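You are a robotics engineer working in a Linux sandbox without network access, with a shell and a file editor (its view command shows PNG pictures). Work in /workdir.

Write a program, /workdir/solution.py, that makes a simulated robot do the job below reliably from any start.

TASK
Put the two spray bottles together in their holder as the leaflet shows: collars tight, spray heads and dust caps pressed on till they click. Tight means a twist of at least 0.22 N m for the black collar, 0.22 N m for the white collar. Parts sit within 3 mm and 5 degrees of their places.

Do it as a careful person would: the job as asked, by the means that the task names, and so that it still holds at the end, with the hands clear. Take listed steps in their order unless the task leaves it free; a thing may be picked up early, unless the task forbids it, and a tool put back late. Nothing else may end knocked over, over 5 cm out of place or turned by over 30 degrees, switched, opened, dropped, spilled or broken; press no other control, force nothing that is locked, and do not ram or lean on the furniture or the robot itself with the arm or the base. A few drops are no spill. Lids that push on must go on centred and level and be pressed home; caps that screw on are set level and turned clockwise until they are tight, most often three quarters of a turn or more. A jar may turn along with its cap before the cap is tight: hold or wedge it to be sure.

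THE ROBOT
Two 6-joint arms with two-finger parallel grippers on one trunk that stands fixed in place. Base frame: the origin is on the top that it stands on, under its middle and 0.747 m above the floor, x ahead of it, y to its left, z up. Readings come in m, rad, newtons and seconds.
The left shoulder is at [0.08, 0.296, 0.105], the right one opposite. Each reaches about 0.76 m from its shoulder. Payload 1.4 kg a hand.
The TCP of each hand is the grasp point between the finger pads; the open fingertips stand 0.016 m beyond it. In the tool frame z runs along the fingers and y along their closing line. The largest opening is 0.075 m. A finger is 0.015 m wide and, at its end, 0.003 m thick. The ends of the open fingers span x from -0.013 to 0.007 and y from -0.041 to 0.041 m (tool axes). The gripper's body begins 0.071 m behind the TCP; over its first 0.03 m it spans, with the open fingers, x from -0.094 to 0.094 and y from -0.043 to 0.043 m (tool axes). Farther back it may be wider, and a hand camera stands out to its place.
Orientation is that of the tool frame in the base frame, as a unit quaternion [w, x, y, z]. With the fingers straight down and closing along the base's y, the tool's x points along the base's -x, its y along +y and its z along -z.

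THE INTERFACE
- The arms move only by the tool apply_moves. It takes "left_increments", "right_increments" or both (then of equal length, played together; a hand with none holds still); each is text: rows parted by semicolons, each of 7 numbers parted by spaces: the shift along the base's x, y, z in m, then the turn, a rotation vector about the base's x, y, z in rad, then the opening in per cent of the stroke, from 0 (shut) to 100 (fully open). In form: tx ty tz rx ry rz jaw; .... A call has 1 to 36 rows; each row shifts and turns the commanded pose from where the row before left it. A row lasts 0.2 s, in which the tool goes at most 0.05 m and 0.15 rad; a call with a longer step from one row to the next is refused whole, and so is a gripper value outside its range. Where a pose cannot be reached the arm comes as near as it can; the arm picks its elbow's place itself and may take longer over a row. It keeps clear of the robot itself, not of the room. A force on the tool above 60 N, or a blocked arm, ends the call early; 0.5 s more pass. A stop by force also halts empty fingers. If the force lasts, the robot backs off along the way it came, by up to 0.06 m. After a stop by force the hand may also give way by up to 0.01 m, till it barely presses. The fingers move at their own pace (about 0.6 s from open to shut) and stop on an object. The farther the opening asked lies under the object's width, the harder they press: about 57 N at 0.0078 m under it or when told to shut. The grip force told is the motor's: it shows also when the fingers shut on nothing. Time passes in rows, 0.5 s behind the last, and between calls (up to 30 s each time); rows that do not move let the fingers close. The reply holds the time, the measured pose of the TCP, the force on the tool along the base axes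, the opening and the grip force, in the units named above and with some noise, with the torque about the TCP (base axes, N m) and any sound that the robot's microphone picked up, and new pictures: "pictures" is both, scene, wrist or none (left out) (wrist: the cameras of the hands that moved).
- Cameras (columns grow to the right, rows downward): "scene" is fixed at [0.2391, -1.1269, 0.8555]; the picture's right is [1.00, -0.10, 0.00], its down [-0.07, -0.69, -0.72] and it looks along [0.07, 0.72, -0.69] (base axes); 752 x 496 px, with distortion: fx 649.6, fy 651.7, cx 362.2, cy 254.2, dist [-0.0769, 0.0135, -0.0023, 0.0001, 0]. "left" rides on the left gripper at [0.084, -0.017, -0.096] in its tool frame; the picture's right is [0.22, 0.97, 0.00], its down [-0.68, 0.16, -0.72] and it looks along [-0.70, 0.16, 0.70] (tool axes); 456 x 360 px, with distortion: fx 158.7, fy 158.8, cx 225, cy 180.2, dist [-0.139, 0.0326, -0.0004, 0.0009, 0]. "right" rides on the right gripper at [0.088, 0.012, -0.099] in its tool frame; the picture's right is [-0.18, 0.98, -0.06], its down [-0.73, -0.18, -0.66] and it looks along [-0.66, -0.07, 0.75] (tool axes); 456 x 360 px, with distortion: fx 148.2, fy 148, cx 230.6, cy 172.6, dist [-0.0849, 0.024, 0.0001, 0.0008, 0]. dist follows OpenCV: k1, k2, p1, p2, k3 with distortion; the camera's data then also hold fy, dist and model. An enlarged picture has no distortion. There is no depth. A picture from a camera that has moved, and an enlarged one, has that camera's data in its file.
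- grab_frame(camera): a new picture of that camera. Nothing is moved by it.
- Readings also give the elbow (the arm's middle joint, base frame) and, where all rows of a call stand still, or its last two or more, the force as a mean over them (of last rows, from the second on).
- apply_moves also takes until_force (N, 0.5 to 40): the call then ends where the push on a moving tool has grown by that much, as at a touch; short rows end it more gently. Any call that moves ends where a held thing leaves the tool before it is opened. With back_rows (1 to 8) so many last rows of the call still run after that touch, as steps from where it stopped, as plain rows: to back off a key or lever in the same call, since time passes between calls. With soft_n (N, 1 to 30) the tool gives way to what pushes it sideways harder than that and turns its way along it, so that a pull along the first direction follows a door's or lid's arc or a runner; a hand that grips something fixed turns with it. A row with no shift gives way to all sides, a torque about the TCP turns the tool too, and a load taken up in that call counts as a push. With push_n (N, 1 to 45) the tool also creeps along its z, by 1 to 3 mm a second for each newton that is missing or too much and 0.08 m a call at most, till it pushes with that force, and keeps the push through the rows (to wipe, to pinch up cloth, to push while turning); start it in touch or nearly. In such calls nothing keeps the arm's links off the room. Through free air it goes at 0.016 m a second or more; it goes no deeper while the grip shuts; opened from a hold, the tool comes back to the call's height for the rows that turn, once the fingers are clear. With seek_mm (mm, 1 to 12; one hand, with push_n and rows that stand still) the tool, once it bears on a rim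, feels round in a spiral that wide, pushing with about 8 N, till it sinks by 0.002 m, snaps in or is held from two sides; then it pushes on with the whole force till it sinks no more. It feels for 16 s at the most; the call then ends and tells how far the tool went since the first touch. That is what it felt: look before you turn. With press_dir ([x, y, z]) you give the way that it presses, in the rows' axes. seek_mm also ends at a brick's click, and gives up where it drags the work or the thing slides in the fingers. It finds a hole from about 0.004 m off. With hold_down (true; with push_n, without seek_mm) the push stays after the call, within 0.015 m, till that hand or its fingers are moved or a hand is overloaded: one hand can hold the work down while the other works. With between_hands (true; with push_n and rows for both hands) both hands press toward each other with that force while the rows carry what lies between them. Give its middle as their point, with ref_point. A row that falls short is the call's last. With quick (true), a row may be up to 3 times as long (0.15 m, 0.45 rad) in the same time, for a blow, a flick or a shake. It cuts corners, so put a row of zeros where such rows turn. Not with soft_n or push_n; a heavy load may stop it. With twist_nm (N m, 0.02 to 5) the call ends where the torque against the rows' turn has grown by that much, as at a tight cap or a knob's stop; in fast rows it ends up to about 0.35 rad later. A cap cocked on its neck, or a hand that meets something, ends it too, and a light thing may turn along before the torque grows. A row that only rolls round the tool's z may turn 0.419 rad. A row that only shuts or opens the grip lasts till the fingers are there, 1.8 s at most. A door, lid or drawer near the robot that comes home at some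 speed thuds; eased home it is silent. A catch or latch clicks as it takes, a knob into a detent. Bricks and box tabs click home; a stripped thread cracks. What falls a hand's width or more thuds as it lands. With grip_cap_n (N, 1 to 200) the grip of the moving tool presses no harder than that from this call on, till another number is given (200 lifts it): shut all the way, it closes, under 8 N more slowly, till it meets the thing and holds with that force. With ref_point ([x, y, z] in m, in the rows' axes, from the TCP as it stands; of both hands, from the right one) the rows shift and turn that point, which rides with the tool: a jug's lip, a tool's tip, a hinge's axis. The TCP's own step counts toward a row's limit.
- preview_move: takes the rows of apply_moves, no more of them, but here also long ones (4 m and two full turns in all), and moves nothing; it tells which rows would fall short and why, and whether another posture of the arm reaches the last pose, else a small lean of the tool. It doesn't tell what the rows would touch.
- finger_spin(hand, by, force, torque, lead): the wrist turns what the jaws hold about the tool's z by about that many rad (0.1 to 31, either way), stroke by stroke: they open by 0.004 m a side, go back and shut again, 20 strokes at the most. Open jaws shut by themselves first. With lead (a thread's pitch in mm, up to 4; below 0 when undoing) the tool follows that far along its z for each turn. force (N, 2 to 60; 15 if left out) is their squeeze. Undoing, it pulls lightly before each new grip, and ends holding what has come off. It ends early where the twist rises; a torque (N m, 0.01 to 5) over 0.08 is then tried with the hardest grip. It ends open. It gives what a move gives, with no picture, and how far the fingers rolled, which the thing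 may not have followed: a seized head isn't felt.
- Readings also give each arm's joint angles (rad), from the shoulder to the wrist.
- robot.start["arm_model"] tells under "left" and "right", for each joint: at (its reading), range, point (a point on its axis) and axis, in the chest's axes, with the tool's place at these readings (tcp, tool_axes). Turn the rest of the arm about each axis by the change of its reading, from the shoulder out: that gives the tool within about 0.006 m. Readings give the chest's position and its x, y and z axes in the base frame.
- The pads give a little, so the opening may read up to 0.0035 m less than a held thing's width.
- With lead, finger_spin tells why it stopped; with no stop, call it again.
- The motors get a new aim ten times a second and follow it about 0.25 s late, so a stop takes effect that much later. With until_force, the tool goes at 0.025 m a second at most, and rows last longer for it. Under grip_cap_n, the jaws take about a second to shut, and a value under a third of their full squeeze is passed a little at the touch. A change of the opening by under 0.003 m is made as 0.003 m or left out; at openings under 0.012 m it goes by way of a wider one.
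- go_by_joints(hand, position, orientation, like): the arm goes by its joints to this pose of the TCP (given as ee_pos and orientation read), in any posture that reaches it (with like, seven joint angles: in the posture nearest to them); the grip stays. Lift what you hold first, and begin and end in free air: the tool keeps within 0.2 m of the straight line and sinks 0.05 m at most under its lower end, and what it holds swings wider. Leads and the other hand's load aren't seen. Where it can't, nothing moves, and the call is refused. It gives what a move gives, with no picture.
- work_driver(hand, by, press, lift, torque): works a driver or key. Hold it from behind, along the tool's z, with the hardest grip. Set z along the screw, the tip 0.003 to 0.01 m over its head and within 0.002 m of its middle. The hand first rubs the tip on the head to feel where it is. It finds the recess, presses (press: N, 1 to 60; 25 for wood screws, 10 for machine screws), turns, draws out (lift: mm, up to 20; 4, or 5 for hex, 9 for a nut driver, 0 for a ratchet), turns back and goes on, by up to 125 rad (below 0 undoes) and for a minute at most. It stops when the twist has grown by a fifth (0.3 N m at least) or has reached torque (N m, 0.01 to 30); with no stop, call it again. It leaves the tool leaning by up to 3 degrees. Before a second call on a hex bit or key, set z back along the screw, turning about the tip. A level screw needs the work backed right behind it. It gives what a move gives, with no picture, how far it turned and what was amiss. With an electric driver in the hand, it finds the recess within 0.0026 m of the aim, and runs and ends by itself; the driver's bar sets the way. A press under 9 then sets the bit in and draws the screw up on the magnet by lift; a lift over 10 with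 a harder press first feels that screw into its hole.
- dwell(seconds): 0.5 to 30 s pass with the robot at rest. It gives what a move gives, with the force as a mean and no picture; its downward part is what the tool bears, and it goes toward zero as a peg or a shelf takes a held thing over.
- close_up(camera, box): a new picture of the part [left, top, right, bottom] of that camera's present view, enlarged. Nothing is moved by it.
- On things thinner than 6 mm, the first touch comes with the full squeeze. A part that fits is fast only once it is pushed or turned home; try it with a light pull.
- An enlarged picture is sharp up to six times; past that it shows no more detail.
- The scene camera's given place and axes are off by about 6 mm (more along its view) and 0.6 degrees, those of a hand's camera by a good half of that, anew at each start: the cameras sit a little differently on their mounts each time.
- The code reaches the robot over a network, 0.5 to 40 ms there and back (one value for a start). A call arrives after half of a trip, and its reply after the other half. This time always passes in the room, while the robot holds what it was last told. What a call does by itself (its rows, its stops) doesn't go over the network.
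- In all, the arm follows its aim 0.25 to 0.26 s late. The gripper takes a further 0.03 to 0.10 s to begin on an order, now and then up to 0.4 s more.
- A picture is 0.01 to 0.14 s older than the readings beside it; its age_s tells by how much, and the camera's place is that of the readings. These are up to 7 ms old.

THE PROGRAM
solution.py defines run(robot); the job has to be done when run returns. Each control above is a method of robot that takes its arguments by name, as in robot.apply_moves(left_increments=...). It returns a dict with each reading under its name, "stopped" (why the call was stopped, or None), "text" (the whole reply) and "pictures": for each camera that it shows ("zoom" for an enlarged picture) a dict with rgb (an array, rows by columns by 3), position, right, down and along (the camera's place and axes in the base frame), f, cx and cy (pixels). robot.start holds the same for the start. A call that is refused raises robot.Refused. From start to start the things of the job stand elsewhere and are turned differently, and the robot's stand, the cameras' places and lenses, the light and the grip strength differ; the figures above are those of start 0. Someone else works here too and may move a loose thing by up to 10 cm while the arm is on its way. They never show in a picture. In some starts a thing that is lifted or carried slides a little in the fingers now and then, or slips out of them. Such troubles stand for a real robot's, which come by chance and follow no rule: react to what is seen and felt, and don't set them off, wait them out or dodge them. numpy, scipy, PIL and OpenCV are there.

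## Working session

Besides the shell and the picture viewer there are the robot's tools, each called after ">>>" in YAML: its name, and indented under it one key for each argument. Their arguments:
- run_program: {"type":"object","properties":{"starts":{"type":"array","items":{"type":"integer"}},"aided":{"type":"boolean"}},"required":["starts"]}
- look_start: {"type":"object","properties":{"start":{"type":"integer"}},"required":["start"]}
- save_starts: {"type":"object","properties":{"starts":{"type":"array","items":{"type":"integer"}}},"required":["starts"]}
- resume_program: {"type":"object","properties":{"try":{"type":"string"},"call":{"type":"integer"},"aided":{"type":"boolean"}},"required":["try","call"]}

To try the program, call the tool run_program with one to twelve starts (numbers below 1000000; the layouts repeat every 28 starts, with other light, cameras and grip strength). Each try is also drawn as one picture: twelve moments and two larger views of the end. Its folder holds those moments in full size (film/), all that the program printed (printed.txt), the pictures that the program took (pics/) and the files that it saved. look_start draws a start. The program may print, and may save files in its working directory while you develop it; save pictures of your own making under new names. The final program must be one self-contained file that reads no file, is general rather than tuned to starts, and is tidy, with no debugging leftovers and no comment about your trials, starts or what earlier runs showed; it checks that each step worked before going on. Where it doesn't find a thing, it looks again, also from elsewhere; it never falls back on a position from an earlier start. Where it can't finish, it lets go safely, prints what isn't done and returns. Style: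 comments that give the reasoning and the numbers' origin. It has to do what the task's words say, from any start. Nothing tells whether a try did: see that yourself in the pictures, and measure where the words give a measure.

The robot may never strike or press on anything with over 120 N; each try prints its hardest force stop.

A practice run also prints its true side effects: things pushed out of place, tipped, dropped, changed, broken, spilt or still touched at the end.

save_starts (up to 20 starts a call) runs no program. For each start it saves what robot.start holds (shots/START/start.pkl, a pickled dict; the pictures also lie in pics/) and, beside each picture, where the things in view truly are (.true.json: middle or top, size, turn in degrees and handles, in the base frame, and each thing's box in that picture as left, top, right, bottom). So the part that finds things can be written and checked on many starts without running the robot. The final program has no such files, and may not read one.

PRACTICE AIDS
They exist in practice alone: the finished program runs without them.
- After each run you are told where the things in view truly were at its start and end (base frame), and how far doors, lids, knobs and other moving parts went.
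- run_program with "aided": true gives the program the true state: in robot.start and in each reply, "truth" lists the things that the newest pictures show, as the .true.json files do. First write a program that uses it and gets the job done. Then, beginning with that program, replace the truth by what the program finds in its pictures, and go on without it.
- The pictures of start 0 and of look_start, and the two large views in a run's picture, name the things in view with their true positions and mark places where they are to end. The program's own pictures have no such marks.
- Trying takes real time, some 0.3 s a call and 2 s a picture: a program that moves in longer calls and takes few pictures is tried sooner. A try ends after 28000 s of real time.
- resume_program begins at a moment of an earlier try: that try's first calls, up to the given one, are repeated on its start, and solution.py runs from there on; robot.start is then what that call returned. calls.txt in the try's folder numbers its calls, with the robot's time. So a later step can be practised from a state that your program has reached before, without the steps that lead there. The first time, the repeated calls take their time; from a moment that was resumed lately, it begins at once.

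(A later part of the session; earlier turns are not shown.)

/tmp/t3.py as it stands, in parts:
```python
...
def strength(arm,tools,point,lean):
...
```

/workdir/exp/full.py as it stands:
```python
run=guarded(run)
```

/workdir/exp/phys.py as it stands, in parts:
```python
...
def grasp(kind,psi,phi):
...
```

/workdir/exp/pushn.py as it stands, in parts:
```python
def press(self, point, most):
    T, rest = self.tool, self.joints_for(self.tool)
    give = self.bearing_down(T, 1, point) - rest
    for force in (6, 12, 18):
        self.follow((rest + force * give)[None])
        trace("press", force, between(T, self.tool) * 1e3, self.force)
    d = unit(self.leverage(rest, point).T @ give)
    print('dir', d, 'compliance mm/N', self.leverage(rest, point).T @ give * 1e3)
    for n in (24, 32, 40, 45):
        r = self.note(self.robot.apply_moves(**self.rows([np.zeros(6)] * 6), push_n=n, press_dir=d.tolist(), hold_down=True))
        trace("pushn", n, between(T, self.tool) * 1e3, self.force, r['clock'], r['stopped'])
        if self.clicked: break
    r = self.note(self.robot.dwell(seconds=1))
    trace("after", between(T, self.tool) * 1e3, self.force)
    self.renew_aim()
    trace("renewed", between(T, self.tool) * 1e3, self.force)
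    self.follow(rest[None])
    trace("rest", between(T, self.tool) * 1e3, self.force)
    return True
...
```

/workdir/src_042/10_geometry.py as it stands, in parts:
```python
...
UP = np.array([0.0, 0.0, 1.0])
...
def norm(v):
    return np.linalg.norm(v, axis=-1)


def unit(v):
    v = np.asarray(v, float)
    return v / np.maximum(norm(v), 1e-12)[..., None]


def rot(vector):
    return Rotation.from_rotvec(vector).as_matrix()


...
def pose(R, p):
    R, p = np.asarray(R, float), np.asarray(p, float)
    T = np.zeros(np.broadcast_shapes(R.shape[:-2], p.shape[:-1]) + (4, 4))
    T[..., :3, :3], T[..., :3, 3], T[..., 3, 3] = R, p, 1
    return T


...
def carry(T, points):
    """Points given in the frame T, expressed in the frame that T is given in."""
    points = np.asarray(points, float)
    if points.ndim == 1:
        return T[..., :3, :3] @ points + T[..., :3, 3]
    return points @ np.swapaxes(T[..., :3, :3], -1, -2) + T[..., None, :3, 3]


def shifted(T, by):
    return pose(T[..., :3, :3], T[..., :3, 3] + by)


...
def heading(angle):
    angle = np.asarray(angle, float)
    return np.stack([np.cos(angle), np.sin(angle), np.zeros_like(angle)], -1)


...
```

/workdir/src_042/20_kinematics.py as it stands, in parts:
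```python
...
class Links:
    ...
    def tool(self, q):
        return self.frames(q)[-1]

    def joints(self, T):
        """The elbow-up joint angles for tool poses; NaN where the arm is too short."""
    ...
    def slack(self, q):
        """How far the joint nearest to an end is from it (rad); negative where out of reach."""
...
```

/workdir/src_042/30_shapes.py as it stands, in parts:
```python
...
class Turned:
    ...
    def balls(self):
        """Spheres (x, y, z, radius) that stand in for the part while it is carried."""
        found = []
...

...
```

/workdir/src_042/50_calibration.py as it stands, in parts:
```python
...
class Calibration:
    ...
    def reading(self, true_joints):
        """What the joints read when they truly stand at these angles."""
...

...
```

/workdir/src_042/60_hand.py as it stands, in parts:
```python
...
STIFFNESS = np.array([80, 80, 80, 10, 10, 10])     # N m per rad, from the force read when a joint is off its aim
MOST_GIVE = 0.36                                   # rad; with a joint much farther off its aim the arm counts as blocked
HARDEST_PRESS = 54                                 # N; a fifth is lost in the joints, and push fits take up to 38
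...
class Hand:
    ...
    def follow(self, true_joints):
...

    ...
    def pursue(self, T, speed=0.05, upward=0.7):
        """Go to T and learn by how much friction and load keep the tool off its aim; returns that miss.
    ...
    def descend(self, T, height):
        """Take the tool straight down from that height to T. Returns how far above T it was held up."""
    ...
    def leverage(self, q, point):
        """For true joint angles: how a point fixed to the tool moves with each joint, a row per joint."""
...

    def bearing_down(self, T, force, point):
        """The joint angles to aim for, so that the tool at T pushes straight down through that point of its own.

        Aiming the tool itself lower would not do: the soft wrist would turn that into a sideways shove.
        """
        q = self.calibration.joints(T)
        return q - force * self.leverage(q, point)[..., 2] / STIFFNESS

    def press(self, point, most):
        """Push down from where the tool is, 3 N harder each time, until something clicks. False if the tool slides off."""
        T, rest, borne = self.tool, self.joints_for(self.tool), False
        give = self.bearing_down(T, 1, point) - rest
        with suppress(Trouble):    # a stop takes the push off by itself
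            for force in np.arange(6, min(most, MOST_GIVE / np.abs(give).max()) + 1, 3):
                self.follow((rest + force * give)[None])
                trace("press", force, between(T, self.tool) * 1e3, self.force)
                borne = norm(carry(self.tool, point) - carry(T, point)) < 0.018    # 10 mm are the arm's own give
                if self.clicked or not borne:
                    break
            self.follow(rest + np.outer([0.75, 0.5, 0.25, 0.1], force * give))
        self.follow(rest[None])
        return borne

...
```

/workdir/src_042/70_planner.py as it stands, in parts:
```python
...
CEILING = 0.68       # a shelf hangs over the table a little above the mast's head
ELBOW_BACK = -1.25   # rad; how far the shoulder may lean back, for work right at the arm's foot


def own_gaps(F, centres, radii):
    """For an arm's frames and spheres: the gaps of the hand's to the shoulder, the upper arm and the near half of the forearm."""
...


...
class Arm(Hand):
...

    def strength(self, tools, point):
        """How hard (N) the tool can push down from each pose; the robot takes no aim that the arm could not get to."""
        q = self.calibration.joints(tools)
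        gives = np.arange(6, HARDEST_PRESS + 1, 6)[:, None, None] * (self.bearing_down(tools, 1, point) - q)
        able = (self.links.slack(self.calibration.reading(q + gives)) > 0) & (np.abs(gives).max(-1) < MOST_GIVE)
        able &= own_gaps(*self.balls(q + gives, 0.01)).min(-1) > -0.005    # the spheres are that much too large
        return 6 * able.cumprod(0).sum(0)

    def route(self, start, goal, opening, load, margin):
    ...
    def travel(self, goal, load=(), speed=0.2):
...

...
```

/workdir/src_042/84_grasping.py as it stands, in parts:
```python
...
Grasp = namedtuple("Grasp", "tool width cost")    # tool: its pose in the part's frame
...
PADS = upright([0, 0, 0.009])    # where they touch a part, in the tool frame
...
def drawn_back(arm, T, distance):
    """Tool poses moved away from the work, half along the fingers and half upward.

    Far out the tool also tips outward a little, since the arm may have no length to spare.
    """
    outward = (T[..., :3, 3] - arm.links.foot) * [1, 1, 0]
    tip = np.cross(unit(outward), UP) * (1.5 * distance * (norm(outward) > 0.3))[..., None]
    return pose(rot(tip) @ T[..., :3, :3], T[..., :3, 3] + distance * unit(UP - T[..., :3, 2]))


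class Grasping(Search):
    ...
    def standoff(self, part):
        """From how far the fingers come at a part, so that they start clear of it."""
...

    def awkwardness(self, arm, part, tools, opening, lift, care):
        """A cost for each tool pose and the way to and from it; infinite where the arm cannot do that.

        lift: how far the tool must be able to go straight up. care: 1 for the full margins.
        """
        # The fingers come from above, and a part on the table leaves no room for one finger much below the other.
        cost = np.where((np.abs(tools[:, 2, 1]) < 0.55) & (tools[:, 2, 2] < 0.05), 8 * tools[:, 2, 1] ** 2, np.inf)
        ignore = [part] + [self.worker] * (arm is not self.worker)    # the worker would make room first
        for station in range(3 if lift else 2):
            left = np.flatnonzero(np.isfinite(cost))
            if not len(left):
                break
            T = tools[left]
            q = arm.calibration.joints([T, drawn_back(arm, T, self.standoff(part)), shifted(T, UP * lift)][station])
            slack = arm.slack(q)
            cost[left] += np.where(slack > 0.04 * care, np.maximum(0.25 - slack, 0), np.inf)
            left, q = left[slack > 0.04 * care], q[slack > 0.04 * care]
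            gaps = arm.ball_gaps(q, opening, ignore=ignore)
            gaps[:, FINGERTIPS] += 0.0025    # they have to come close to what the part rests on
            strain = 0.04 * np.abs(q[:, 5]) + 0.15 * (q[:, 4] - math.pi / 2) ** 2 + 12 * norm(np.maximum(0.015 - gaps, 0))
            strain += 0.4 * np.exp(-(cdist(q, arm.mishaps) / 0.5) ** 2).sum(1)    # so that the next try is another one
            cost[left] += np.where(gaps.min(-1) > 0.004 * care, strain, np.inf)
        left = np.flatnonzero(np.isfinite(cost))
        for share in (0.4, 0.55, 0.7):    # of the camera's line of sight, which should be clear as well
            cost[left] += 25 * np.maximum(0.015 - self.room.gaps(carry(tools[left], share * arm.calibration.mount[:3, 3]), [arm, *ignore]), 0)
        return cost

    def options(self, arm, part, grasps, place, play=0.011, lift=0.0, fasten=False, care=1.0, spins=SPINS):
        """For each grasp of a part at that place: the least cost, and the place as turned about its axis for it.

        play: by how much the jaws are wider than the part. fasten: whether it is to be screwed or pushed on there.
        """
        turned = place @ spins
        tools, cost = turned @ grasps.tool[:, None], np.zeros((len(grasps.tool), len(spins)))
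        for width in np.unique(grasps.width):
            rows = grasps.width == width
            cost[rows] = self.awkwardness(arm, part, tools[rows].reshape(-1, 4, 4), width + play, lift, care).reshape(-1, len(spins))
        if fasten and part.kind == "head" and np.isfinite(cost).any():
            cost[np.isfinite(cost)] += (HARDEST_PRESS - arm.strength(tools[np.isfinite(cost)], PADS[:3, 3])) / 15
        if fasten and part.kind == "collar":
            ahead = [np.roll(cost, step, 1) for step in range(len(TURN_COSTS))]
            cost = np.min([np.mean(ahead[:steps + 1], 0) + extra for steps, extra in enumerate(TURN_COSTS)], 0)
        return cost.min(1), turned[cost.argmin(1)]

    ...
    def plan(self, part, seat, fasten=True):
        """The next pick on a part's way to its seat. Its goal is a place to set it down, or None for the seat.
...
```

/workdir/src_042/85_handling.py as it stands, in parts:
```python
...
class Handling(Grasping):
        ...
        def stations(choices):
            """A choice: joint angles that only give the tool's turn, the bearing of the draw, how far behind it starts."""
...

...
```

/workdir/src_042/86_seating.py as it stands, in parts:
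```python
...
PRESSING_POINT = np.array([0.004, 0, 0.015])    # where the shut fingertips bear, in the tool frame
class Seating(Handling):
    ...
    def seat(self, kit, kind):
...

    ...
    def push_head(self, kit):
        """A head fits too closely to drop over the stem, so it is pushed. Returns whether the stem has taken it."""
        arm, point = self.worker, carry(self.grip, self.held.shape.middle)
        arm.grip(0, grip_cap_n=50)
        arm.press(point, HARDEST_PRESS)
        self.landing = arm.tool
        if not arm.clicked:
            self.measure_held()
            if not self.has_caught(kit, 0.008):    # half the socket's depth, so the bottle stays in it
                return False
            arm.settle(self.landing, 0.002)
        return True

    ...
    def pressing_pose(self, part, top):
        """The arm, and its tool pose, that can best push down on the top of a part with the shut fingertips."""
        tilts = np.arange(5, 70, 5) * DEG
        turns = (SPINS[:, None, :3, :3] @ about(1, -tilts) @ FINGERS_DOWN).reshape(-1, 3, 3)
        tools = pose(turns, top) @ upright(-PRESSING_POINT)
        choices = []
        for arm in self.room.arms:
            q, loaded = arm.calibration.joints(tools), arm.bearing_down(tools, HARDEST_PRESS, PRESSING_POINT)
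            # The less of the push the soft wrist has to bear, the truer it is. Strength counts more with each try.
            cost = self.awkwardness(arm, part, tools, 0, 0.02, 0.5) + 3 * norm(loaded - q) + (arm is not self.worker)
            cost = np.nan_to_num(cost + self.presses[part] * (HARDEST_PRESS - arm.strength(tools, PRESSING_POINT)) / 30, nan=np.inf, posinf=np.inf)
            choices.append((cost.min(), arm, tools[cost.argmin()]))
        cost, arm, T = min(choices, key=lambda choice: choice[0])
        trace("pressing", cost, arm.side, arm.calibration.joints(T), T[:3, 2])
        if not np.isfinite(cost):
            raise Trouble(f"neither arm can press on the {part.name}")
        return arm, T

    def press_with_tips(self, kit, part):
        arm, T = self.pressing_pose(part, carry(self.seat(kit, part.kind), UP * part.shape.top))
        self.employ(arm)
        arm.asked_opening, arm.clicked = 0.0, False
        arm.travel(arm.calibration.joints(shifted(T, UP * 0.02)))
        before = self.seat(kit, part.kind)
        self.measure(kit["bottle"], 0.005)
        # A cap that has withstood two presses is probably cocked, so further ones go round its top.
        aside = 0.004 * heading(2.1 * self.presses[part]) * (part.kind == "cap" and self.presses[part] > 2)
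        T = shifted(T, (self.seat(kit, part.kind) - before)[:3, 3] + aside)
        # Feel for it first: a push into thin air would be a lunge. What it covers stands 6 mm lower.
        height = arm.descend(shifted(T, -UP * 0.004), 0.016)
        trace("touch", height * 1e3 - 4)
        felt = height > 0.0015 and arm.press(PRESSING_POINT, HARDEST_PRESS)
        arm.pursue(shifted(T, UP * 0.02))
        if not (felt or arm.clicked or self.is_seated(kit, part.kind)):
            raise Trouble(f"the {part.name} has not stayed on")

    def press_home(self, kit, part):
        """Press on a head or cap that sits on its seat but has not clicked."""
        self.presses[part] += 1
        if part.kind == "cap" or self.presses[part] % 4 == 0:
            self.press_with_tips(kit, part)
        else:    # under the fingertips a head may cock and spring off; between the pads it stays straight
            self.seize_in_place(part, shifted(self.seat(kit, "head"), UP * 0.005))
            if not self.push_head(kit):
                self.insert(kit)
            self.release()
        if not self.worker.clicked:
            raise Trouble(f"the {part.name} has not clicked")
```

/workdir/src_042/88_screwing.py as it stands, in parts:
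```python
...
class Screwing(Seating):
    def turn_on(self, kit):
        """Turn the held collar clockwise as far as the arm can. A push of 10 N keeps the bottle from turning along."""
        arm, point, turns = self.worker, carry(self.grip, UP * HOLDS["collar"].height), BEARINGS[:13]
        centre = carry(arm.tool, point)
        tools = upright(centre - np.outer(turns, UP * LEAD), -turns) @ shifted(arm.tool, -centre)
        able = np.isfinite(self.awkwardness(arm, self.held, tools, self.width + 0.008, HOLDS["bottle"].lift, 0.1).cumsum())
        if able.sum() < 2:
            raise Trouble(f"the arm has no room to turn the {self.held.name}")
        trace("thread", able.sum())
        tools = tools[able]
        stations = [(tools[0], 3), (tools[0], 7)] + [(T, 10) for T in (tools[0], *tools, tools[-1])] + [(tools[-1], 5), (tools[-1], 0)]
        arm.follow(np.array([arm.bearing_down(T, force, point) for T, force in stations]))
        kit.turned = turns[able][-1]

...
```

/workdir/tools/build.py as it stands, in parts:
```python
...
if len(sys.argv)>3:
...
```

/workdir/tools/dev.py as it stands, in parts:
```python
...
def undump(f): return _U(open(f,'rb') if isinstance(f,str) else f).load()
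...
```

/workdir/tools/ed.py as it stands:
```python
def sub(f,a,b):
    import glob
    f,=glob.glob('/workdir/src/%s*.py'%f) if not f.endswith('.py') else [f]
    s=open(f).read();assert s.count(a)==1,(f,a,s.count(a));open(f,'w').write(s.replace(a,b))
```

```bash
cd /workdir && cat > /tmp/e3.py <<'EOF'
exec(open('/workdir/tools/ed.py').read())
sub('84', '''    Far out the tool also tips outward a little, since the arm may have no length to spare.
    """
    outward = (T[..., :3, 3] - arm.links.foot) * [1, 1, 0]
    tip = np.cross(unit(outward), UP) * (1.5 * distance * (norm(outward) > 0.3))[..., None]
    return pose(rot(tip) @ T[..., :3, :3], T[..., :3, 3] + distance * unit(UP - T[..., :3, 2]))
''', '''    The tool also tips outward as need be: far out the arm has no length to spare, and near its foot the wrist no bend.
    """
    outward = (T[..., :3, 3] - arm.links.foot) * [1, 1, 0]
    away, cramped = shifted(T, distance * unit(UP - T[..., :3, 2])), norm(outward) > 0.3
    for _ in range(6):
        tip = np.cross(unit(outward), UP) * 1.5 * distance * cramped[..., None]
        away = pose(rot(tip) @ away[..., :3, :3], away[..., :3, 3])
        cramped = arm.slack(arm.calibration.joints(away)) < 0.05
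    return away
''')
sub('86', "self.awkwardness(arm, part, tools, 0, 0.02, 0.5)", "self.awkwardness(arm, part, tools, 0, 0.008, 0.5, 0.02)")
sub('86', "arm.travel(arm.calibration.joints(shifted(T, UP * 0.02)))", "arm.travel(arm.calibration.joints(drawn_back(arm, T, 0.02)))")
sub('86', "arm.descend(shifted(T, -UP * 0.004), 0.016)", "arm.descend(shifted(T, -UP * 0.004), 0.012)")
sub('86', "        arm.pursue(shifted(T, UP * 0.02))\n", "        arm.pursue(drawn_back(arm, T, 0.02))\n")
sub('86', 'self.presses[part] % 4 == 0', 'self.presses[part] > 5')
sub('84', '''    def awkwardness(self, arm, part, tools, opening, lift, care):''', '''    def awkwardness(self, arm, part, tools, opening, lift, care, standoff=None):''')
sub('84', '''            q = arm.calibration.joints([T, drawn_back(arm, T, self.standoff(part)), shifted(T, UP * lift)][station])
''', '''            q = arm.calibration.joints(station(tools[left]))
''')
sub('84', '''            T = tools[left]
''', '')
sub('84', '''        for station in range(3 if lift else 2):
''', '''        stations = [lambda T: T, lambda T: drawn_back(arm, T, standoff or self.standoff(part)), lambda T: shifted(T, UP * lift)]
        for station in stations[:3 if lift else 2]:
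''')
sub('88', '''        arm.follow(np.array([arm.bearing_down(T, force, point) for T, force in stations]))
''', '''        arm.follow(np.array([arm.bearing_down(T, min(force, *arm.strength(T[None], point)), point) for T, force in stations]))
''')
EOF
python /tmp/e3.py && grep -n "def shifted" -A6 src/10_geometry.py && cat > /tmp/t4.py <<'EOF'
exec(open('/workdir/tools/lib.py').read())
for ck in ('042_start309/ck_cap0_819','042_start248/ck_cap1_1159','042_start229/ck_cap1_1082','042_start318/ck_cap1_929','042_start326/ck_cap1_876'):
  job=undump(f'runs/{ck}.pkl')
  for a in job.room.arms: a.mishaps=a.mishaps[:0]
  for kit in job.kits:
    part=kit['cap']; job.presses[part]=1
    arm,T=job.pressing_pose(part, carry(job.seat(kit,'cap'), UP*part.shape.top))
    print(ck,part.name,arm.side,arm.strength(T[None],PRESSING_POINT))
for ck,k in (('042_start309/ck_head0_601',0),('042_start309/ck_head1_651',1),('042_start332/ck_head0_798',0),('042_start332/ck_head1_843',1),('042_start248/ck_head1_978',1),('042_start229/ck_head0_834',0),('042_start318/ck_head0_631',0)):
  job=undump(f'runs/{ck}.pkl');kit=job.kits[k];part=kit['head'];seat=job.seat(kit,'head');t0=time.time()
  p=job.plan(part,seat)
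  g=Grasp(p.grasp.tool[None],np.array([p.grasp.width]),0)
  c,pl=job.options(p.arm,part,g,seat,.008,.013,True,.3)
  print(ck,c,p.arm.strength(pl@g.tool,PADS[:3,3]),p.arm.calibration.joints(pl@g.tool),time.time()-t0)
EOF
timeout 550 python /tmp/t4.py 2>&1 | tail -40
```

```text
72:def shifted(T, by):
73-    return pose(T[..., :3, :3], T[..., :3, 3] + by)
74-
75-
76-def nudged(T, step):
77-    """T shifted by step[:3] and turned about its own origin by step[3:6], both in outer axes."""
78-    return pose(rot(step[3:6]) @ T[:3, :3], T[:3, 3] + step[:3])
#0 pressing 1.246 left [-0.263 -0.522  2.08   1.422  1.565 -0.089] [ 0.171 -0.03  -0.985]
042_start309/ck_cap0_819 grey cap left [54]
#0 pressing 1.152 left [-0.741 -0.522  2.077  1.337  1.53  -0.214] [ 0.224 -0.129 -0.966]
042_start309/ck_cap0_819 clear cap left [54]
#0 pressing 1.914 left [-1.39   0.639  0.914  1.155  1.584  0.001] [ 0.073 -0.416 -0.906]
042_start248/ck_cap1_1159 grey cap left [54]
#0 pressing 3.368 right [ 0.644 -0.751  2.194  1.466  1.633  0.289] [ 0.243  0.089 -0.966]
042_start248/ck_cap1_1159 clear cap right [24]
#0 pressing 0.832 right [-0.169 -0.269  1.974  1.276  1.569  0.006] [ 0.171 -0.03  -0.985]
042_start229/ck_cap1_1082 grey cap right [54]
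#0 pressing 0.876 right [-0.321 -0.069  1.802  1.248  1.575  0.028] [ 0.163 -0.059 -0.985]
042_start229/ck_cap1_1082 clear cap right [54]
#0 pressing 0.947 right [ 0.056 -0.475  2.087  1.29   1.628  0.223] [ 0.255 -0.045 -0.966]
042_start318/ck_cap1_929 grey cap right [54]
#0 pressing 0.886 right [-0.226 -0.319  1.991  1.223  1.559 -0.05 ] [ 0.255 -0.045 -0.966]
042_start318/ck_cap1_929 clear cap right [54]
#0 pressing 0.945 right [ 0.122 -0.259  1.953  1.196  1.561 -0.052] [ 0.255  0.045 -0.966]
042_start326/ck_cap1_876 grey cap right [54]
#0 pressing 0.980 right [-0.037 -0.064  1.786  1.167  1.567 -0.037] [ 0.259  0.    -0.966]
042_start326/ck_cap1_876 clear cap right [54]
#0 plan black head left goal 1 tilt 5 w 0.014 costs [0.283 0.598 0.194 0.   ] play 0.012
042_start309/ck_head0_601 [0.625] [54] [[-0.259 -0.461  2.114  1.415  1.574 -0.085]] 1.2765395641326904
#0 plan white head left goal 1 tilt 15 w 0.014 costs [0.221 0.312 0.131 0.   ] play 0.012
042_start309/ck_head1_651 [0.35] [54] [[-0.753 -0.549  2.159  1.283  1.527 -0.226]] 1.2202441692352295
#0 plan black head right goal 1 tilt 15 w 0.014 costs [0.235 0.198 0.281 0.   ] play 0.012
042_start332/ck_head0_798 [0.226] [54] [[ 0.985 -0.56   2.198  1.263  1.626  0.282]] 2.1310596466064453
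#0 plan white head right goal 1 tilt 10 w 0.014 costs [0.237 1.847 0.087 0.   ] play 0.012
042_start332/ck_head1_843 [1.874] [36] [[ 0.617 -0.696  2.247  1.438  1.603  0.266]] 0.954582691192627
#0 plan white head right goal 1 tilt 10 w 0.014 costs [0.225 1.935 0.087 0.   ] play 0.012
042_start248/ck_head1_978 [1.962] [36] [[ 0.612 -0.698  2.25   1.441  1.603  0.261]] 1.217782974243164
#0 plan black head right goal 1 tilt 25 w 0.014 costs [0.216 0.165 0.368 0.   ] play 0.012
042_start229/ck_head0_834 [0.191] [54] [[-0.059 -0.51   2.192  1.115  1.821  0.594]] 1.9275317192077637
#0 plan black head right goal 8 tilt -30 w 0.014 costs [0.286 0.291 0.412 1.607] play 0.012
042_start318/ck_head0_631 [2.493] [30] [[ 0.868 -0.393  2.3    1.434  2.048 -1.181]] 5.35641074180603
```

```bash
cd /workdir && cat > /tmp/t5.py <<'EOF'
exec(open('/workdir/tools/lib.py').read())
def strength(arm,q,point,lean):
    d=lean*heading(q[:,0])-UP
    give=np.einsum('nij,nj->ni',arm.leverage(q,point),d)/STIFFNESS
    gives = np.arange(3, HARDEST_PRESS + 1, 3)[:, None, None] * give
    a1 = (arm.links.slack(arm.calibration.reading(q + gives)) > 0); a2= (np.abs(gives).max(-1) < MOST_GIVE)
    a3= own_gaps(*arm.balls(q + gives, 0.01)).min(-1) > -0.005
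    return [int(3 * a.cumprod(0).sum(0)[0]) for a in (a1,a2,a3)]
job=undump('runs/042_start248/ck_cap1_1159.pkl')
L,R=job.room.arms
for name,arm,q,p in (('cap R',R,[0.644,-0.751,2.194,1.466,1.633,0.289],PRESSING_POINT),('head R',R,[0.617,-0.696,2.247,1.438,1.603,0.266],PADS[:3,3]),('cap L',L,[-1.257,0.721,0.926,0.927,2.287,0.791],PRESSING_POINT),('309 old',L,[-0.32,-0.69,2.15,1.36,1.47,-0.3],PRESSING_POINT),('309 old2',L,[-0.14,-0.76,2.18,1.35,1.81,0.51],PRESSING_POINT)):
    print(name,[(l,strength(arm,np.array([q]),p,l)) for l in (0,.02,.04,.06,.08)])
EOF
timeout 550 python /tmp/t5.py 2>&1 | tail -40
```

```text
cap R [(0, [42, 54, 24]), (0.02, [54, 54, 27]), (0.04, [54, 54, 33]), (0.06, [54, 54, 42]), (0.08, [54, 54, 54])]
head R [(0, [54, 54, 36]), (0.02, [54, 54, 48]), (0.04, [54, 54, 54]), (0.06, [54, 54, 54]), (0.08, [54, 54, 54])]
cap L [(0, [54, 36, 54]), (0.02, [54, 36, 54]), (0.04, [54, 39, 54]), (0.06, [54, 42, 54]), (0.08, [54, 42, 54])]
309 old [(0, [42, 54, 36]), (0.02, [48, 54, 39]), (0.04, [54, 54, 42]), (0.06, [54, 54, 48]), (0.08, [54, 54, 54])]
309 old2 [(0, [30, 54, 27]), (0.02, [33, 54, 30]), (0.04, [39, 54, 33]), (0.06, [42, 54, 33]), (0.08, [51, 54, 36])]
```

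```bash
cd /workdir && cat > /tmp/e4.py <<'EOF'
exec(open('/workdir/tools/ed.py').read())
sub('60', '''    def bearing_down(self, T, force, point):
        """The joint angles to aim for, so that the tool at T pushes straight down through that point of its own.

        Aiming the tool itself lower would not do: the soft wrist would turn that into a sideways shove.
        """
        q = self.calibration.joints(T)
        return q - force * self.leverage(q, point)[..., 2] / STIFFNESS

    def press(self, point, most):
''', '''    def bearing_down(self, T, force, point, lean=0.0):
        """The joint angles to aim for, so that the tool at T pushes down through that point of its own.

        Aiming the tool itself lower would not do: the soft wrist would turn that into a sideways shove.
        lean: how far outward the push is to point (rad).
        """
        q = self.calibration.joints(T)
        push = force * (lean * heading(q[..., :1]) - UP)
        return q + (self.leverage(q, point) * push).sum(-1) / STIFFNESS

    def press(self, point, lean):
''')
sub('60', "give = self.bearing_down(T, 1, point) - rest", "give = self.bearing_down(T, 1, point, lean) - rest")
sub('60', "min(most, MOST_GIVE", "min(HARDEST_PRESS, MOST_GIVE")
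sub('70', '''    def strength(self, tools, point):
        """How hard (N) the tool can push down from each pose; the robot takes no aim that the arm could not get to."""
        q = self.calibration.joints(tools)
        gives = np.arange(6, HARDEST_PRESS + 1, 6)[:, None, None] * (self.bearing_down(tools, 1, point) - q)
''', '''    def strength(self, tools, point, lean=0.0):
        """How hard (N) the tool can push down from each pose; the robot takes no aim that the arm could not get to."""
        q = self.calibration.joints(tools)
        gives = np.multiply.outer(np.arange(6, HARDEST_PRESS + 1, 6), self.bearing_down(tools, 1, point, lean) - q)
''')
sub('70', '''> -0.005    # the spheres are that much too large
        return 6 * able.cumprod(0).sum(0)
''', '''> -0.003    # the spheres are that much too large
        return 6 * able.cumprod(0).sum(0)

    def weakness(self, tools, point):
        return HARDEST_PRESS - np.mean([self.strength(tools, point, lean) for lean in LEANS], 0)

    def best_lean(self, T, point):
        return max(LEANS, key=lambda lean: self.strength(T, point, lean))
''')
sub('70', '''ELBOW_BACK = -1.25   # rad; how far the shoulder may lean back, for work right at the arm's foot
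''', '''ELBOW_BACK = -1.25   # rad; how far the shoulder may lean back, for work right at the arm's foot
LEANS = (0, 0.04, 0.08)    # rad; a push that leans outward is stronger there, and it takes twice that to tip a bottle
''')
sub('84', "(HARDEST_PRESS - arm.strength(tools[np.isfinite(cost)], PADS[:3, 3])) / 15", "arm.weakness(tools[np.isfinite(cost)], PADS[:3, 3]) / 15")
sub('86', "self.presses[part] * (HARDEST_PRESS - arm.strength(tools, PRESSING_POINT)) / 30", "self.presses[part] * arm.weakness(tools, PRESSING_POINT) / 30")
sub('86', "arm.press(point, HARDEST_PRESS)", "arm.press(point, arm.best_lean(arm.tool, point))")
sub('86', '''        T = shifted(T, (self.seat(kit, part.kind) - before)[:3, 3] + aside)
''', '''        lean = arm.best_lean(T, PRESSING_POINT)
        aside -= lean * part.shape.top * heading(arm.joints[0])    # so that the push points at the middle of the seat
        T = shifted(T, (self.seat(kit, part.kind) - before)[:3, 3] + aside)
''')
sub('86', "arm.press(PRESSING_POINT, HARDEST_PRESS)", "arm.press(PRESSING_POINT, lean)")
sub('88', "min(force, *arm.strength(T[None], point))", "min(force, arm.strength(T, point))")
EOF
python /tmp/e4.py && grep -n "def heading" -A4 src/10_geometry.py && cat >> /tmp/t4.py <<'EOF'
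  print(p.arm.best_lean((pl@g.tool)[0],PADS[:3,3]), p.arm.strength((pl@g.tool)[0],PADS[:3,3]), p.arm.bearing_down((pl@g.tool)[0],10,PADS[:3,3],.04))
EOF
timeout 550 python /tmp/t4.py 2>&1 | tail -42 | cut -c1-200
```

```text
87:def heading(angle):
88-    angle = np.asarray(angle, float)
89-    return np.stack([np.cos(angle), np.sin(angle), np.zeros_like(angle)], -1)
90-
91-
#0 pressing 1.246 left [-0.263 -0.522  2.08   1.422  1.565 -0.089] [ 0.171 -0.03  -0.985]
042_start309/ck_cap0_819 grey cap left [54]
#0 pressing 1.152 left [-0.741 -0.522  2.077  1.337  1.53  -0.214] [ 0.224 -0.129 -0.966]
042_start309/ck_cap0_819 clear cap left [54]
#0 pressing 1.914 left [-1.39   0.639  0.914  1.155  1.584  0.001] [ 0.073 -0.416 -0.906]
042_start248/ck_cap1_1159 grey cap left [54]
#0 pressing 3.101 right [ 0.644 -0.751  2.194  1.466  1.633  0.289] [ 0.243  0.089 -0.966]
042_start248/ck_cap1_1159 clear cap right [18]
#0 pressing 0.832 right [-0.169 -0.269  1.974  1.276  1.569  0.006] [ 0.171 -0.03  -0.985]
042_start229/ck_cap1_1082 grey cap right [54]
#0 pressing 0.876 right [-0.321 -0.069  1.802  1.248  1.575  0.028] [ 0.163 -0.059 -0.985]
042_start229/ck_cap1_1082 clear cap right [54]
#0 pressing 0.947 right [ 0.056 -0.475  2.087  1.29   1.628  0.223] [ 0.255 -0.045 -0.966]
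042_start318/ck_cap1_929 grey cap right [54]
#0 pressing 0.886 right [-0.226 -0.319  1.991  1.223  1.559 -0.05 ] [ 0.255 -0.045 -0.966]
042_start318/ck_cap1_929 clear cap right [54]
#0 pressing 0.945 right [ 0.122 -0.259  1.953  1.196  1.561 -0.052] [ 0.255  0.045 -0.966]
042_start326/ck_cap1_876 grey cap right [54]
#0 pressing 0.980 right [-0.037 -0.064  1.786  1.167  1.567 -0.037] [ 0.259  0.    -0.966]
042_start326/ck_cap1_876 clear cap right [54]
#0 plan black head left goal 1 tilt 5 w 0.014 costs [0.283 0.598 0.194 0.   ] play 0.012
042_start309/ck_head0_601 [0.625] [54] [[-0.259 -0.461  2.114  1.415  1.574 -0.085]] 2.0068957805633545
0 54 [-0.259 -0.447  2.141  1.379  1.569 -0.084]
#0 plan white head left goal 1 tilt 15 w 0.014 costs [0.221 0.312 0.131 0.   ] play 0.012
042_start309/ck_head1_651 [0.35] [54] [[-0.753 -0.549  2.159  1.283  1.527 -0.226]] 1.8603746891021729
0 54 [-0.753 -0.533  2.192  1.293  1.525 -0.225]
#0 plan black head right goal 1 tilt 15 w 0.014 costs [0.235 0.198 0.281 0.   ] play 0.012
042_start332/ck_head0_798 [0.226] [54] [[ 0.985 -0.56   2.198  1.263  1.626  0.282]] 2.272954225540161
0 54 [ 0.985 -0.544  2.231  1.271  1.629  0.282]
#0 plan white head right goal 1 tilt 10 w 0.014 costs [0.237 1.18  0.087 0.   ] play 0.012
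042_start332/ck_head1_843 [1.207] [30] [[ 0.617 -0.696  2.247  1.438  1.603  0.266]] 0.8914468288421631
0.04 30 [ 0.617 -0.687  2.276  1.424  1.609  0.266]
#0 plan white head right goal 1 tilt 10 w 0.014 costs [0.225 1.268 0.087 0.   ] play 0.012
042_start248/ck_head1_978 [1.295] [30] [[ 0.612 -0.698  2.25   1.441  1.603  0.261]] 1.0257344245910645
0.04 30 [ 0.612 -0.689  2.279  1.426  1.609  0.261]
#0 plan black head right goal 1 tilt 25 w 0.014 costs [0.216 0.165 0.368 0.   ] play 0.012
042_start229/ck_head0_834 [0.191] [54] [[-0.059 -0.51   2.192  1.115  1.821  0.594]] 1.5181536674499512
0 54 [-0.059 -0.488  2.228  1.155  1.802  0.595]
#0 plan black head right goal 8 tilt -30 w 0.014 costs [0.286 0.291 0.412 1.607] play 0.012
042_start318/ck_head0_631 [2.493] [30] [[ 0.868 -0.393  2.3    1.434  2.048 -1.181]] 3.9536054134368896
0 30 [ 0.869 -0.381  2.323  1.368  1.935 -1.183]
```

```bash
cd /workdir && python tools/build.py exp/full.py && rm -rf src_044 && cp -r src src_044 && df -h /workdir | tail -1 && du -sh runs
```

```text
/dev/vda        252G   17G   65G  21% /
15G	runs
```

>>> run_program:
  starts: [332,360,309,337,346,313,308,334]
  aided: true

```text
start 332: the program ran to its end; ended at 2230 s after 1760 calls; force stops 0; side effects: none; picture: runs/044_start332/film.png
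truly, at the start (base frame, m): amber glass bottle middle [0.219, -0.195, 0.038], turned -91.0 degrees; black spray pump middle [0.267, -0.365, 0.053], turned -141.0 degrees; blue glass bottle middle [0.035, -0.152, 0.038], turned -60.0 degrees; white spray pump middle [0.251, -0.308, 0.053], turned -16.0 degrees; black collar middle [0.067, -0.603, 0.002], turned 75.0 degrees; black spray head middle [0.239, -0.025, -0.001], turned 18.0 degrees; grey dust cap middle [0.044, -0.082, 0.004], turned 18.0 degrees; white collar middle [-0.055, -0.516, 0.002], turned 118.0 degrees; clear dust cap middle [0.171, -0.372, 0.004], turned -134.0 degrees; pump rack middle [0.259, -0.337, 0.037], turned -74.0 degrees; leaflet middle [0.47, -0.203, 0.116], turned -104.0 degrees
truly, at the end (base frame, m): amber glass bottle middle [0.141, -0.179, 0.046], turned 128.0 degrees; blue glass bottle middle [0.133, -0.246, 0.046], turned 55.0 degrees; white spray pump middle [0.133, -0.246, 0.063], turned 107.0 degrees; black collar middle [0.141, -0.179, 0.092], turned -128.0 degrees; grey dust cap middle [0.141, -0.179, 0.114], turned 145.0 degrees; white collar middle [0.133, -0.246, 0.092], turned -102.0 degrees; white spray head middle [0.133, -0.246, 0.118], turned 119.0 degrees; clear dust cap middle [0.133, -0.246, 0.114], turned 102.0 degrees; pump rack middle [0.259, -0.336, 0.037], turned -74.0 degrees; leaflet middle [0.47, -0.203, 0.116], turned -104.0 degrees

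start 360: the program ran to its end; ended at 1585 s after 1223 calls; force stops 0; side effects: none; picture: runs/044_start360/film.png
truly, at the start (base frame, m): amber glass bottle middle [0.219, -0.195, 0.038], turned -91.0 degrees; black spray pump middle [0.267, -0.365, 0.053], turned -141.0 degrees; blue glass bottle middle [0.035, -0.152, 0.038], turned -60.0 degrees; white spray pump middle [0.251, -0.308, 0.053], turned -16.0 degrees; black collar middle [0.067, -0.603, 0.002], turned 75.0 degrees; black spray head middle [0.239, -0.025, -0.001], turned 18.0 degrees; white collar middle [-0.055, -0.516, 0.002], turned 118.0 degrees; white spray head middle [0.05, -0.068, -0.001], turned 2.0 degrees; clear dust cap middle [0.171, -0.372, 0.004], turned -134.0 degrees; pump rack middle [0.259, -0.337, 0.037], turned -74.0 degrees; leaflet middle [0.47, -0.203, 0.116], turned -104.0 degrees
truly, at the end (base frame, m): amber glass bottle middle [0.141, -0.18, 0.046], turned 44.0 degrees; blue glass bottle middle [0.132, -0.246, 0.046], turned 41.0 degrees; white spray pump middle [0.132, -0.247, 0.063], turned 65.0 degrees; black collar middle [0.141, -0.18, 0.092], turned 114.0 degrees; grey dust cap middle [0.141, -0.18, 0.114], turned 114.0 degrees; white collar middle [0.132, -0.246, 0.092], turned -113.0 degrees; white spray head middle [0.132, -0.247, 0.118], turned 1.0 degrees; clear dust cap middle [0.132, -0.246, 0.114], turned 114.0 degrees; pump rack middle [0.259, -0.336, 0.037], turned -74.0 degrees; leaflet middle [0.47, -0.203, 0.116], turned -104.0 degrees

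start 309: the program ran to its end; ended at 1488 s after 1157 calls; force stops 0; side effects: none; picture: runs/044_start309/film.png
truly, at the start (base frame, m): amber glass bottle middle [0.241, 0.37, 0.044], turned 172.0 degrees; blue glass bottle middle [0.147, 0.423, 0.044], turned 106.0 degrees; white spray pump middle [0.131, 0.004, 0.059], turned -110.0 degrees; black collar middle [0.291, -0.036, 0.008], turned -143.0 degrees; black spray head middle [0.273, 0.2, 0.005], turned -92.0 degrees; grey dust cap middle [0.215, -0.179, 0.01], turned 152.0 degrees; white collar middle [0.035, 0.159, 0.008], turned -87.0 degrees; white spray head middle [0.269, 0.487, 0.005], turned 41.0 degrees; clear dust cap middle [0.247, 0.098, 0.01], turned 96.0 degrees; leaflet middle [0.426, 0.21, 0.127], turned -94.0 degrees; pump rack middle [0.139, 0.032, 0.043], turned -106.0 degrees
truly, at the end (base frame, m): amber glass bottle middle [0.176, 0.27, 0.052], turned 107.0 degrees; black spray pump middle [0.177, 0.27, 0.069], turned 82.0 degrees; blue glass bottle middle [0.165, 0.205, 0.052], turned -84.0 degrees; white spray pump middle [0.165, 0.205, 0.069], turned 117.0 degrees; black collar middle [0.176, 0.27, 0.098], turned -82.0 degrees; grey dust cap middle [0.176, 0.27, 0.12], turned -117.0 degrees; white collar middle [0.165, 0.205, 0.098], turned -58.0 degrees; white spray head middle [0.165, 0.205, 0.124], turned -31.0 degrees; clear dust cap middle [0.165, 0.205, 0.12], turned -118.0 degrees; pump rack middle [0.139, 0.032, 0.043], turned -106.0 degrees; leaflet middle [0.426, 0.21, 0.127], turned -94.0 degrees

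start 337: the program ran to its end; ended at 1432 s after 1069 calls; force stops 0; side effects: none; picture: runs/044_start337/film.png
truly, at the start (base frame, m): amber glass bottle middle [0.241, 0.37, 0.044], turned 172.0 degrees; black spray pump middle [0.147, 0.06, 0.059], turned -93.0 degrees; blue glass bottle middle [0.147, 0.423, 0.044], turned 106.0 degrees; white spray pump middle [0.131, 0.004, 0.059], turned -110.0 degrees; black collar middle [0.291, -0.036, 0.008], turned -143.0 degrees; black spray head middle [0.273, 0.2, 0.005], turned -92.0 degrees; grey dust cap middle [0.215, -0.179, 0.01], turned 152.0 degrees; white collar middle [0.035, 0.159, 0.008], turned -87.0 degrees; white spray head middle [0.269, 0.487, 0.005], turned 41.0 degrees; clear dust cap middle [0.247, 0.098, 0.01], turned 96.0 degrees; leaflet middle [0.426, 0.21, 0.127], turned -94.0 degrees; pump rack middle [0.139, 0.032, 0.043], turned -106.0 degrees
truly, at the end (base frame, m): amber glass bottle middle [0.175, 0.271, 0.052], turned 122.0 degrees; blue glass bottle middle [0.166, 0.203, 0.052], turned -61.0 degrees; white spray pump middle [0.166, 0.203, 0.069], turned 69.0 degrees; black collar middle [0.175, 0.271, 0.098], turned -72.0 degrees; grey dust cap middle [0.175, 0.271, 0.12], turned -105.0 degrees; white collar middle [0.166, 0.203, 0.098], turned -43.0 degrees; white spray head middle [0.166, 0.203, 0.124], turned -20.0 degrees; clear dust cap middle [0.166, 0.203, 0.12], turned -116.0 degrees; pump rack middle [0.139, 0.032, 0.043], turned -106.0 degrees; leaflet middle [0.426, 0.21, 0.127], turned -94.0 degrees

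start 346: the program ran to its end; ended at 1349 s after 1009 calls; force stops 0; side effects: none; picture: runs/044_start346/film.png
truly, at the start (base frame, m): amber glass bottle middle [0.38, -0.198, 0.039], turned 140.0 degrees; black spray pump middle [0.42, -0.384, 0.055], turned -83.0 degrees; blue glass bottle middle [0.154, -0.165, 0.039], turned 38.0 degrees; white spray pump middle [0.442, -0.438, 0.055], turned 127.0 degrees; black collar middle [0.55, -0.558, 0.004], turned -119.0 degrees; black spray head middle [0.101, -0.406, 0.001], turned -122.0 degrees; grey dust cap middle [0.261, -0.48, 0.006], turned -120.0 degrees; white collar middle [0.39, -0.316, 0.004], turned -16.0 degrees; white spray head middle [0.187, -0.407, 0.001], turned 135.0 degrees; clear dust cap middle [0.299, -0.26, 0.006], turned 88.0 degrees; pump rack middle [0.431, -0.411, 0.038], turned -68.0 degrees; leaflet middle [0.505, -0.094, 0.127], turned -62.0 degrees
truly, at the end (base frame, m): amber glass bottle middle [0.223, -0.287, 0.047], turned 72.0 degrees; blue glass bottle middle [0.262, -0.342, 0.047], turned -46.0 degrees; white spray pump middle [0.262, -0.342, 0.064], turned -90.0 degrees; black collar middle [0.223, -0.287, 0.094], turned -136.0 degrees; grey dust cap middle [0.223, -0.287, 0.115], turned 125.0 degrees; white collar middle [0.262, -0.342, 0.094], turned -107.0 degrees; white spray head middle [0.262, -0.342, 0.119], turned -164.0 degrees; clear dust cap middle [0.262, -0.342, 0.115], turned 147.0 degrees; pump rack middle [0.431, -0.411, 0.038], turned -68.0 degrees; leaflet middle [0.505, -0.094, 0.127], turned -62.0 degrees

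start 313: the program ran to its end; ended at 1247 s after 1064 calls; force stops 0; side effects: none; picture: runs/044_start313/film.png
truly, at the start (base frame, m): amber glass bottle middle [0.099, -0.127, 0.039], turned 135.0 degrees; black spray pump middle [0.416, -0.466, 0.054], turned 17.0 degrees; blue glass bottle middle [0.333, -0.294, 0.039], turned 99.0 degrees; white spray pump middle [0.415, -0.522, 0.054], turned -29.0 degrees; black collar middle [0.542, -0.54, 0.005], turned 130.0 degrees; black spray head middle [0.439, -0.681, 0.003], turned 32.0 degrees; grey dust cap middle [0.454, -0.288, 0.008], turned -29.0 degrees; white collar middle [0.155, -0.419, 0.005], turned -2.0 degrees; white spray head middle [0.653, -0.5, 0.003], turned 126.0 degrees; clear dust cap middle [0.379, -0.213, 0.008], turned -52.0 degrees; pump rack middle [0.415, -0.494, 0.039], turned -92.0 degrees; leaflet middle [0.514, -0.132, 0.126], turned -52.0 degrees
truly, at the end (base frame, m): amber glass bottle middle [0.259, -0.328, 0.047], turned -11.0 degrees; blue glass bottle middle [0.304, -0.373, 0.047], turned 29.0 degrees; white spray pump middle [0.304, -0.374, 0.063], turned -113.0 degrees; black collar middle [0.259, -0.328, 0.091], turned 150.0 degrees; grey dust cap middle [0.259, -0.328, 0.112], turned 168.0 degrees; white collar middle [0.304, -0.373, 0.091], turned 63.0 degrees; white spray head middle [0.304, -0.374, 0.115], turned 123.0 degrees; clear dust cap middle [0.304, -0.373, 0.112], turned -178.0 degrees; pump rack middle [0.415, -0.494, 0.039], turned -92.0 degrees; leaflet middle [0.514, -0.132, 0.126], turned -52.0 degrees

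start 308: the program ran to its end; ended at 1236 s after 996 calls; force stops 0; side effects: none; picture: runs/044_start308/film.png
truly, at the start (base frame, m): amber glass bottle middle [0.189, -0.432, 0.038], turned 28.0 degrees; black spray pump middle [0.431, -0.431, 0.053], turned 37.0 degrees; blue glass bottle middle [0.21, -0.073, 0.038], turned -161.0 degrees; white spray pump middle [0.474, -0.47, 0.053], turned -174.0 degrees; black collar middle [0.457, -0.245, 0.003], turned 51.0 degrees; black spray head middle [0.339, -0.211, 0.0], turned 37.0 degrees; grey dust cap middle [0.4, -0.533, 0.006], turned 1.0 degrees; white spray head middle [0.56, -0.51, 0.0], turned 13.0 degrees; clear dust cap middle [0.628, -0.652, 0.006], turned 5.0 degrees; pump rack middle [0.452, -0.451, 0.037], turned -43.0 degrees
truly, at the end (base frame, m): amber glass bottle middle [0.308, -0.321, 0.046], turned 4.0 degrees; blue glass bottle middle [0.357, -0.364, 0.046], turned 56.0 degrees; white spray pump middle [0.357, -0.363, 0.063], turned -25.0 degrees; black collar middle [0.308, -0.321, 0.092], turned 44.0 degrees; grey dust cap middle [0.308, -0.321, 0.113], turned 156.0 degrees; white collar middle [0.357, -0.364, 0.092], turned 164.0 degrees; white spray head middle [0.357, -0.363, 0.117], turned 51.0 degrees; clear dust cap middle [0.357, -0.364, 0.113], turned -172.0 degrees; pump rack middle [0.452, -0.451, 0.037], turned -42.0 degrees; leaflet middle [0.568, -0.132, 0.119], turned -57.0 degrees

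start 334: the program ran to its end; ended at 1327 s after 1059 calls; force stops 1, the hardest at 72 N; side effects: none; picture: runs/044_start334/film.png
truly, at the start (base frame, m): amber glass bottle middle [0.49, -0.216, 0.039], turned 5.0 degrees; black spray pump middle [0.481, -0.431, 0.054], turned -16.0 degrees; blue glass bottle middle [0.254, -0.14, 0.039], turned 160.0 degrees; white spray pump middle [0.525, -0.467, 0.054], turned 79.0 degrees; black collar middle [0.147, -0.079, 0.004], turned -50.0 degrees; black spray head middle [0.377, -0.527, 0.001], turned -57.0 degrees; grey dust cap middle [0.493, -0.336, 0.007], turned -38.0 degrees; white collar middle [0.646, -0.259, 0.004], turned 151.0 degrees; white spray head middle [0.685, -0.546, 0.001], turned 64.0 degrees; clear dust cap middle [0.353, -0.441, 0.007], turned -127.0 degrees; leaflet middle [0.406, 0.006, 0.134], turned -28.0 degrees; pump rack middle [0.503, -0.449, 0.038], turned -40.0 degrees
truly, at the end (base frame, m): amber glass bottle middle [0.309, -0.283, 0.047], turned 42.0 degrees; blue glass bottle middle [0.367, -0.316, 0.047], turned 155.0 degrees; white spray pump middle [0.367, -0.316, 0.064], turned 4.0 degrees; black collar middle [0.309, -0.283, 0.093], turned -104.0 degrees; grey dust cap middle [0.309, -0.283, 0.114], turned -147.0 degrees; white collar middle [0.367, -0.316, 0.093], turned 164.0 degrees; white spray head middle [0.367, -0.316, 0.118], turned 102.0 degrees; clear dust cap middle [0.367, -0.316, 0.114], turned -150.0 degrees; pump rack middle [0.503, -0.449, 0.038], turned -40.0 degrees; leaflet middle [0.406, 0.006, 0.134], turned -28.0 degrees
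```

```bash
cd /workdir; python tools/sum.py 044 | sed -E 's/s{8,}/s8+/g' | cut -c1-1800; grep -l CRASH runs/044_*/printed.txt; grep -H "suppressed\|stopped in" runs/044_*/printed.txt | cut -c1-260 | head -20
```

```text
044_start308 ssssss B0_161(r0). B1_197(r0). P0_238(r20). P1_298(r25). C0_358(r5).c[T0.36] B0_484. C1_510(r-20).c[T0.37] B1_641. H0_667(r5).!sn39 H1_713(r25).!sn27 K0_757(r110>)(r55)..!sn18 K1_879(r130>)(r60).!sn21 <Both spray bottles are together.> <real 1709 cpu 223 MB 355> 

044_start309 sss B0_104(l5). B1_143(l5).. P0_193(l30). P1_255(l25). C0_316(l10).c[T0.39] B0_462. C1_486(l10) <arm was stopped (a row fell short)> C1_500(l10) <arm was stopped (a row fell short)> C1_514(l10) <arm was stopped (a row fell short)> C1_531(l10) <arm was stopped (a row fell short)> C1_546(l10) <arm was stopped (a row fell short)> C1_556(l0).c[T0.35] B1_713. H0_738(l5).!sn33 H1_785(l15).!sn42 K0_832(r60)........!sn39 K1_1073(r90).!sn36 <Both spray bottles are together.> <real 1926 cpu 245 MB 355> 

044_start313 sssss B0_145(r0). B1_181(r0).. P0_236(r25). P1_292(r20). C0_357(r25).c[T0.39] B0_514. C1_540(r5).c[T0.40] B1_685. H0_711(r20).!sn15 H1_762(r40>)(r5).!sn24 K0_847(r85>)(r55)m..!sn21 K1_973(r55)..!sn36 <Both spray bottles are together.> <real 1672 cpu 202 MB 356> 

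044_start332 s8+ B0_188(r5). B1_224(r-5). P0_264(r20). P1_325(l60). C0_438(r20)!th <arm was stopped on its way ((right hand): held thing left tool> C0_476s(r-105>)(l85).............c[T0.40] B0_915. C1_937(r10). <arm was stopped on its way (a row fell short)> C1_980(r10)c[T0.37] B1_1117... H0_1162(r15).!sn21 H1_1206(r10).!sn12 K0_1252(l60) <arm was stopped on its way (a row fell short)> K0_1262(l90).............. <grey cap does not go in> K0_1559s(l70).!sn15 K1_1630(r70>) <arm was stopped (a row fell short)> K1_1649(r-65>)(l60).!sn36 <Both spray bottles are together.> <real 2913 cpu 428 MB 353> 

044_start334 ssss B0_122(r10). B1_160(r0). P0_201(r25). P1_262(r35). C0_327(r10).c[T0.42] B0_479. C1_501(r35).......c[T0.40] B1_726. H0_752(r5)!sn. H1_787Ds(r45>) <white head cannot be set down as it is held> H1_827.6.000c(r10)!sn33 K0_901(r85)..m!sn21 K1_978(r55) <blue bottle is not seen where it should be> K1_1001.!sn18 <Both spray bottles are together.> <real 1888 cpu 234 MB 356> 

044_start337 sss B0_112(l5). B1_154(l5). P0_192(l30). P1_250(l25). C0_312(l5).c[T0.39] B0_451. C1_477(l10) <arm was stopped (a row fell short)> C1_490(l10) <arm was stopped (a row fell short)> C1_505(l10) <arm was stopped (a row fell short)> C1_526(l10) <arm was stopped (a row fell short)> C1_540(l10) <arm was stopped (a row fell short)> C1_550(l0).c <there is no clear way for right arm> B1_601. C1_625(l20)c[T0.34] B1_753. H0_778(l5)!sn. H1_813(l15).6!sn12 K0_853(r60)..!sn9 K1_995(r90).!sn12 <Both spray bottles are together.> <real 1919 cpu 258 MB 356> 

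044_start346 sss B0_91(r5). B1_129(r5). P0_166(r25). P1_226(r25). C0_287(r25). <arm has no room to turn black collar> C0_336(r10)c[T0.38] B0_457. C1_482(r5).c[T0.35] B1_619. H0_642(r-25>)(r10)!sn. H1_712(r10).6!sn15 K0_756(r-75>)(r-40>) <arm was stopped on its way (a row fell short)> K0_795(r-40>) <CRASH Traceback (most recent call last):> <Refused: it found no way there; nothing moved> <arm was stopped on its way (a row fell short)> <CRASH Traceback (most recent call last):> <<run_path>.Trouble: arm was stopped on its way (a row fell short)> <During handling of above exception, another exception occurred:> <Traceback (most recent call last):> <Refused: it found no way there; nothing moved> K0_803(l90).!sn18 K1_908(r55)...!sn27 <Both spray bottles are together.> <real 1817 cpu 229 MB 356> 

044_start360 sssssss B0_161(r0). B1_201(r-5). P0_236(r25). P1_288(l60). C0_398(r0)...c[T0.38] B0_577. C1_602(r10). <arm was stopped on its way (a row fell short)> C1_654(r10)c[T0.33] B1_785. H0_811(r10).!sn42 H1_863(r-10>)(r10).!sn39 K0_954(r95>)(l60).!sn15.000 K1_1065(r70>) <arm was stopped (a row fell short)> K1_1084(r90>)(l60)...!sn36 <Both spray bottles are together.> <real 2041 cpu 317 MB 355> 

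runs/044_start346/printed.txt
runs/044_start332/printed.txt:#461    >> apply_moves heard: thud | stopped in row 13 (right hand): the held thing left the tool; the commanded pose is now the measured one
runs/044_start332/printed.txt:black collar: the arm was stopped on its way (stopped in row 13 (right hand): the held thing left the tool; the commanded pose is now the measured one)
runs/044_start332/printed.txt:#1551    >> apply_moves stopped in row 19 (left hand): the held thing left the tool; the commanded pose is now the measured one
runs/044_start332/printed.txt:#1552 suppressed the arm was stopped on its way (stopped in row 19 (left hand): the held thing left the tool; the commanded pose is now the measured one) 
runs/044_start334/printed.txt:#858    >> apply_moves stops so far: 1, the hardest at 72 N | stopped in row 2 (right hand): the force on the tool passed its limit at 72 N (the readings are from after the stop); the commanded pose is now the measured one
runs/044_start334/printed.txt:#859 suppressed the arm was stopped on its way (stopped in row 2 (right hand): the force on the tool passed its limit at 72 N (the readings are from after the stop); the commanded pose is now the measured one) 
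runs/044_start346/printed.txt:#795 suppressed the arm was stopped on its way (a row fell short) 
runs/044_start346/printed.txt:#801 suppressed it found no way there; nothing moved 
runs/044_start346/printed.txt:#803 suppressed it found no way there; nothing moved 
runs/044_start346/printed.txt:#803 suppressed the arm was stopped on its way (a row fell short) 
```

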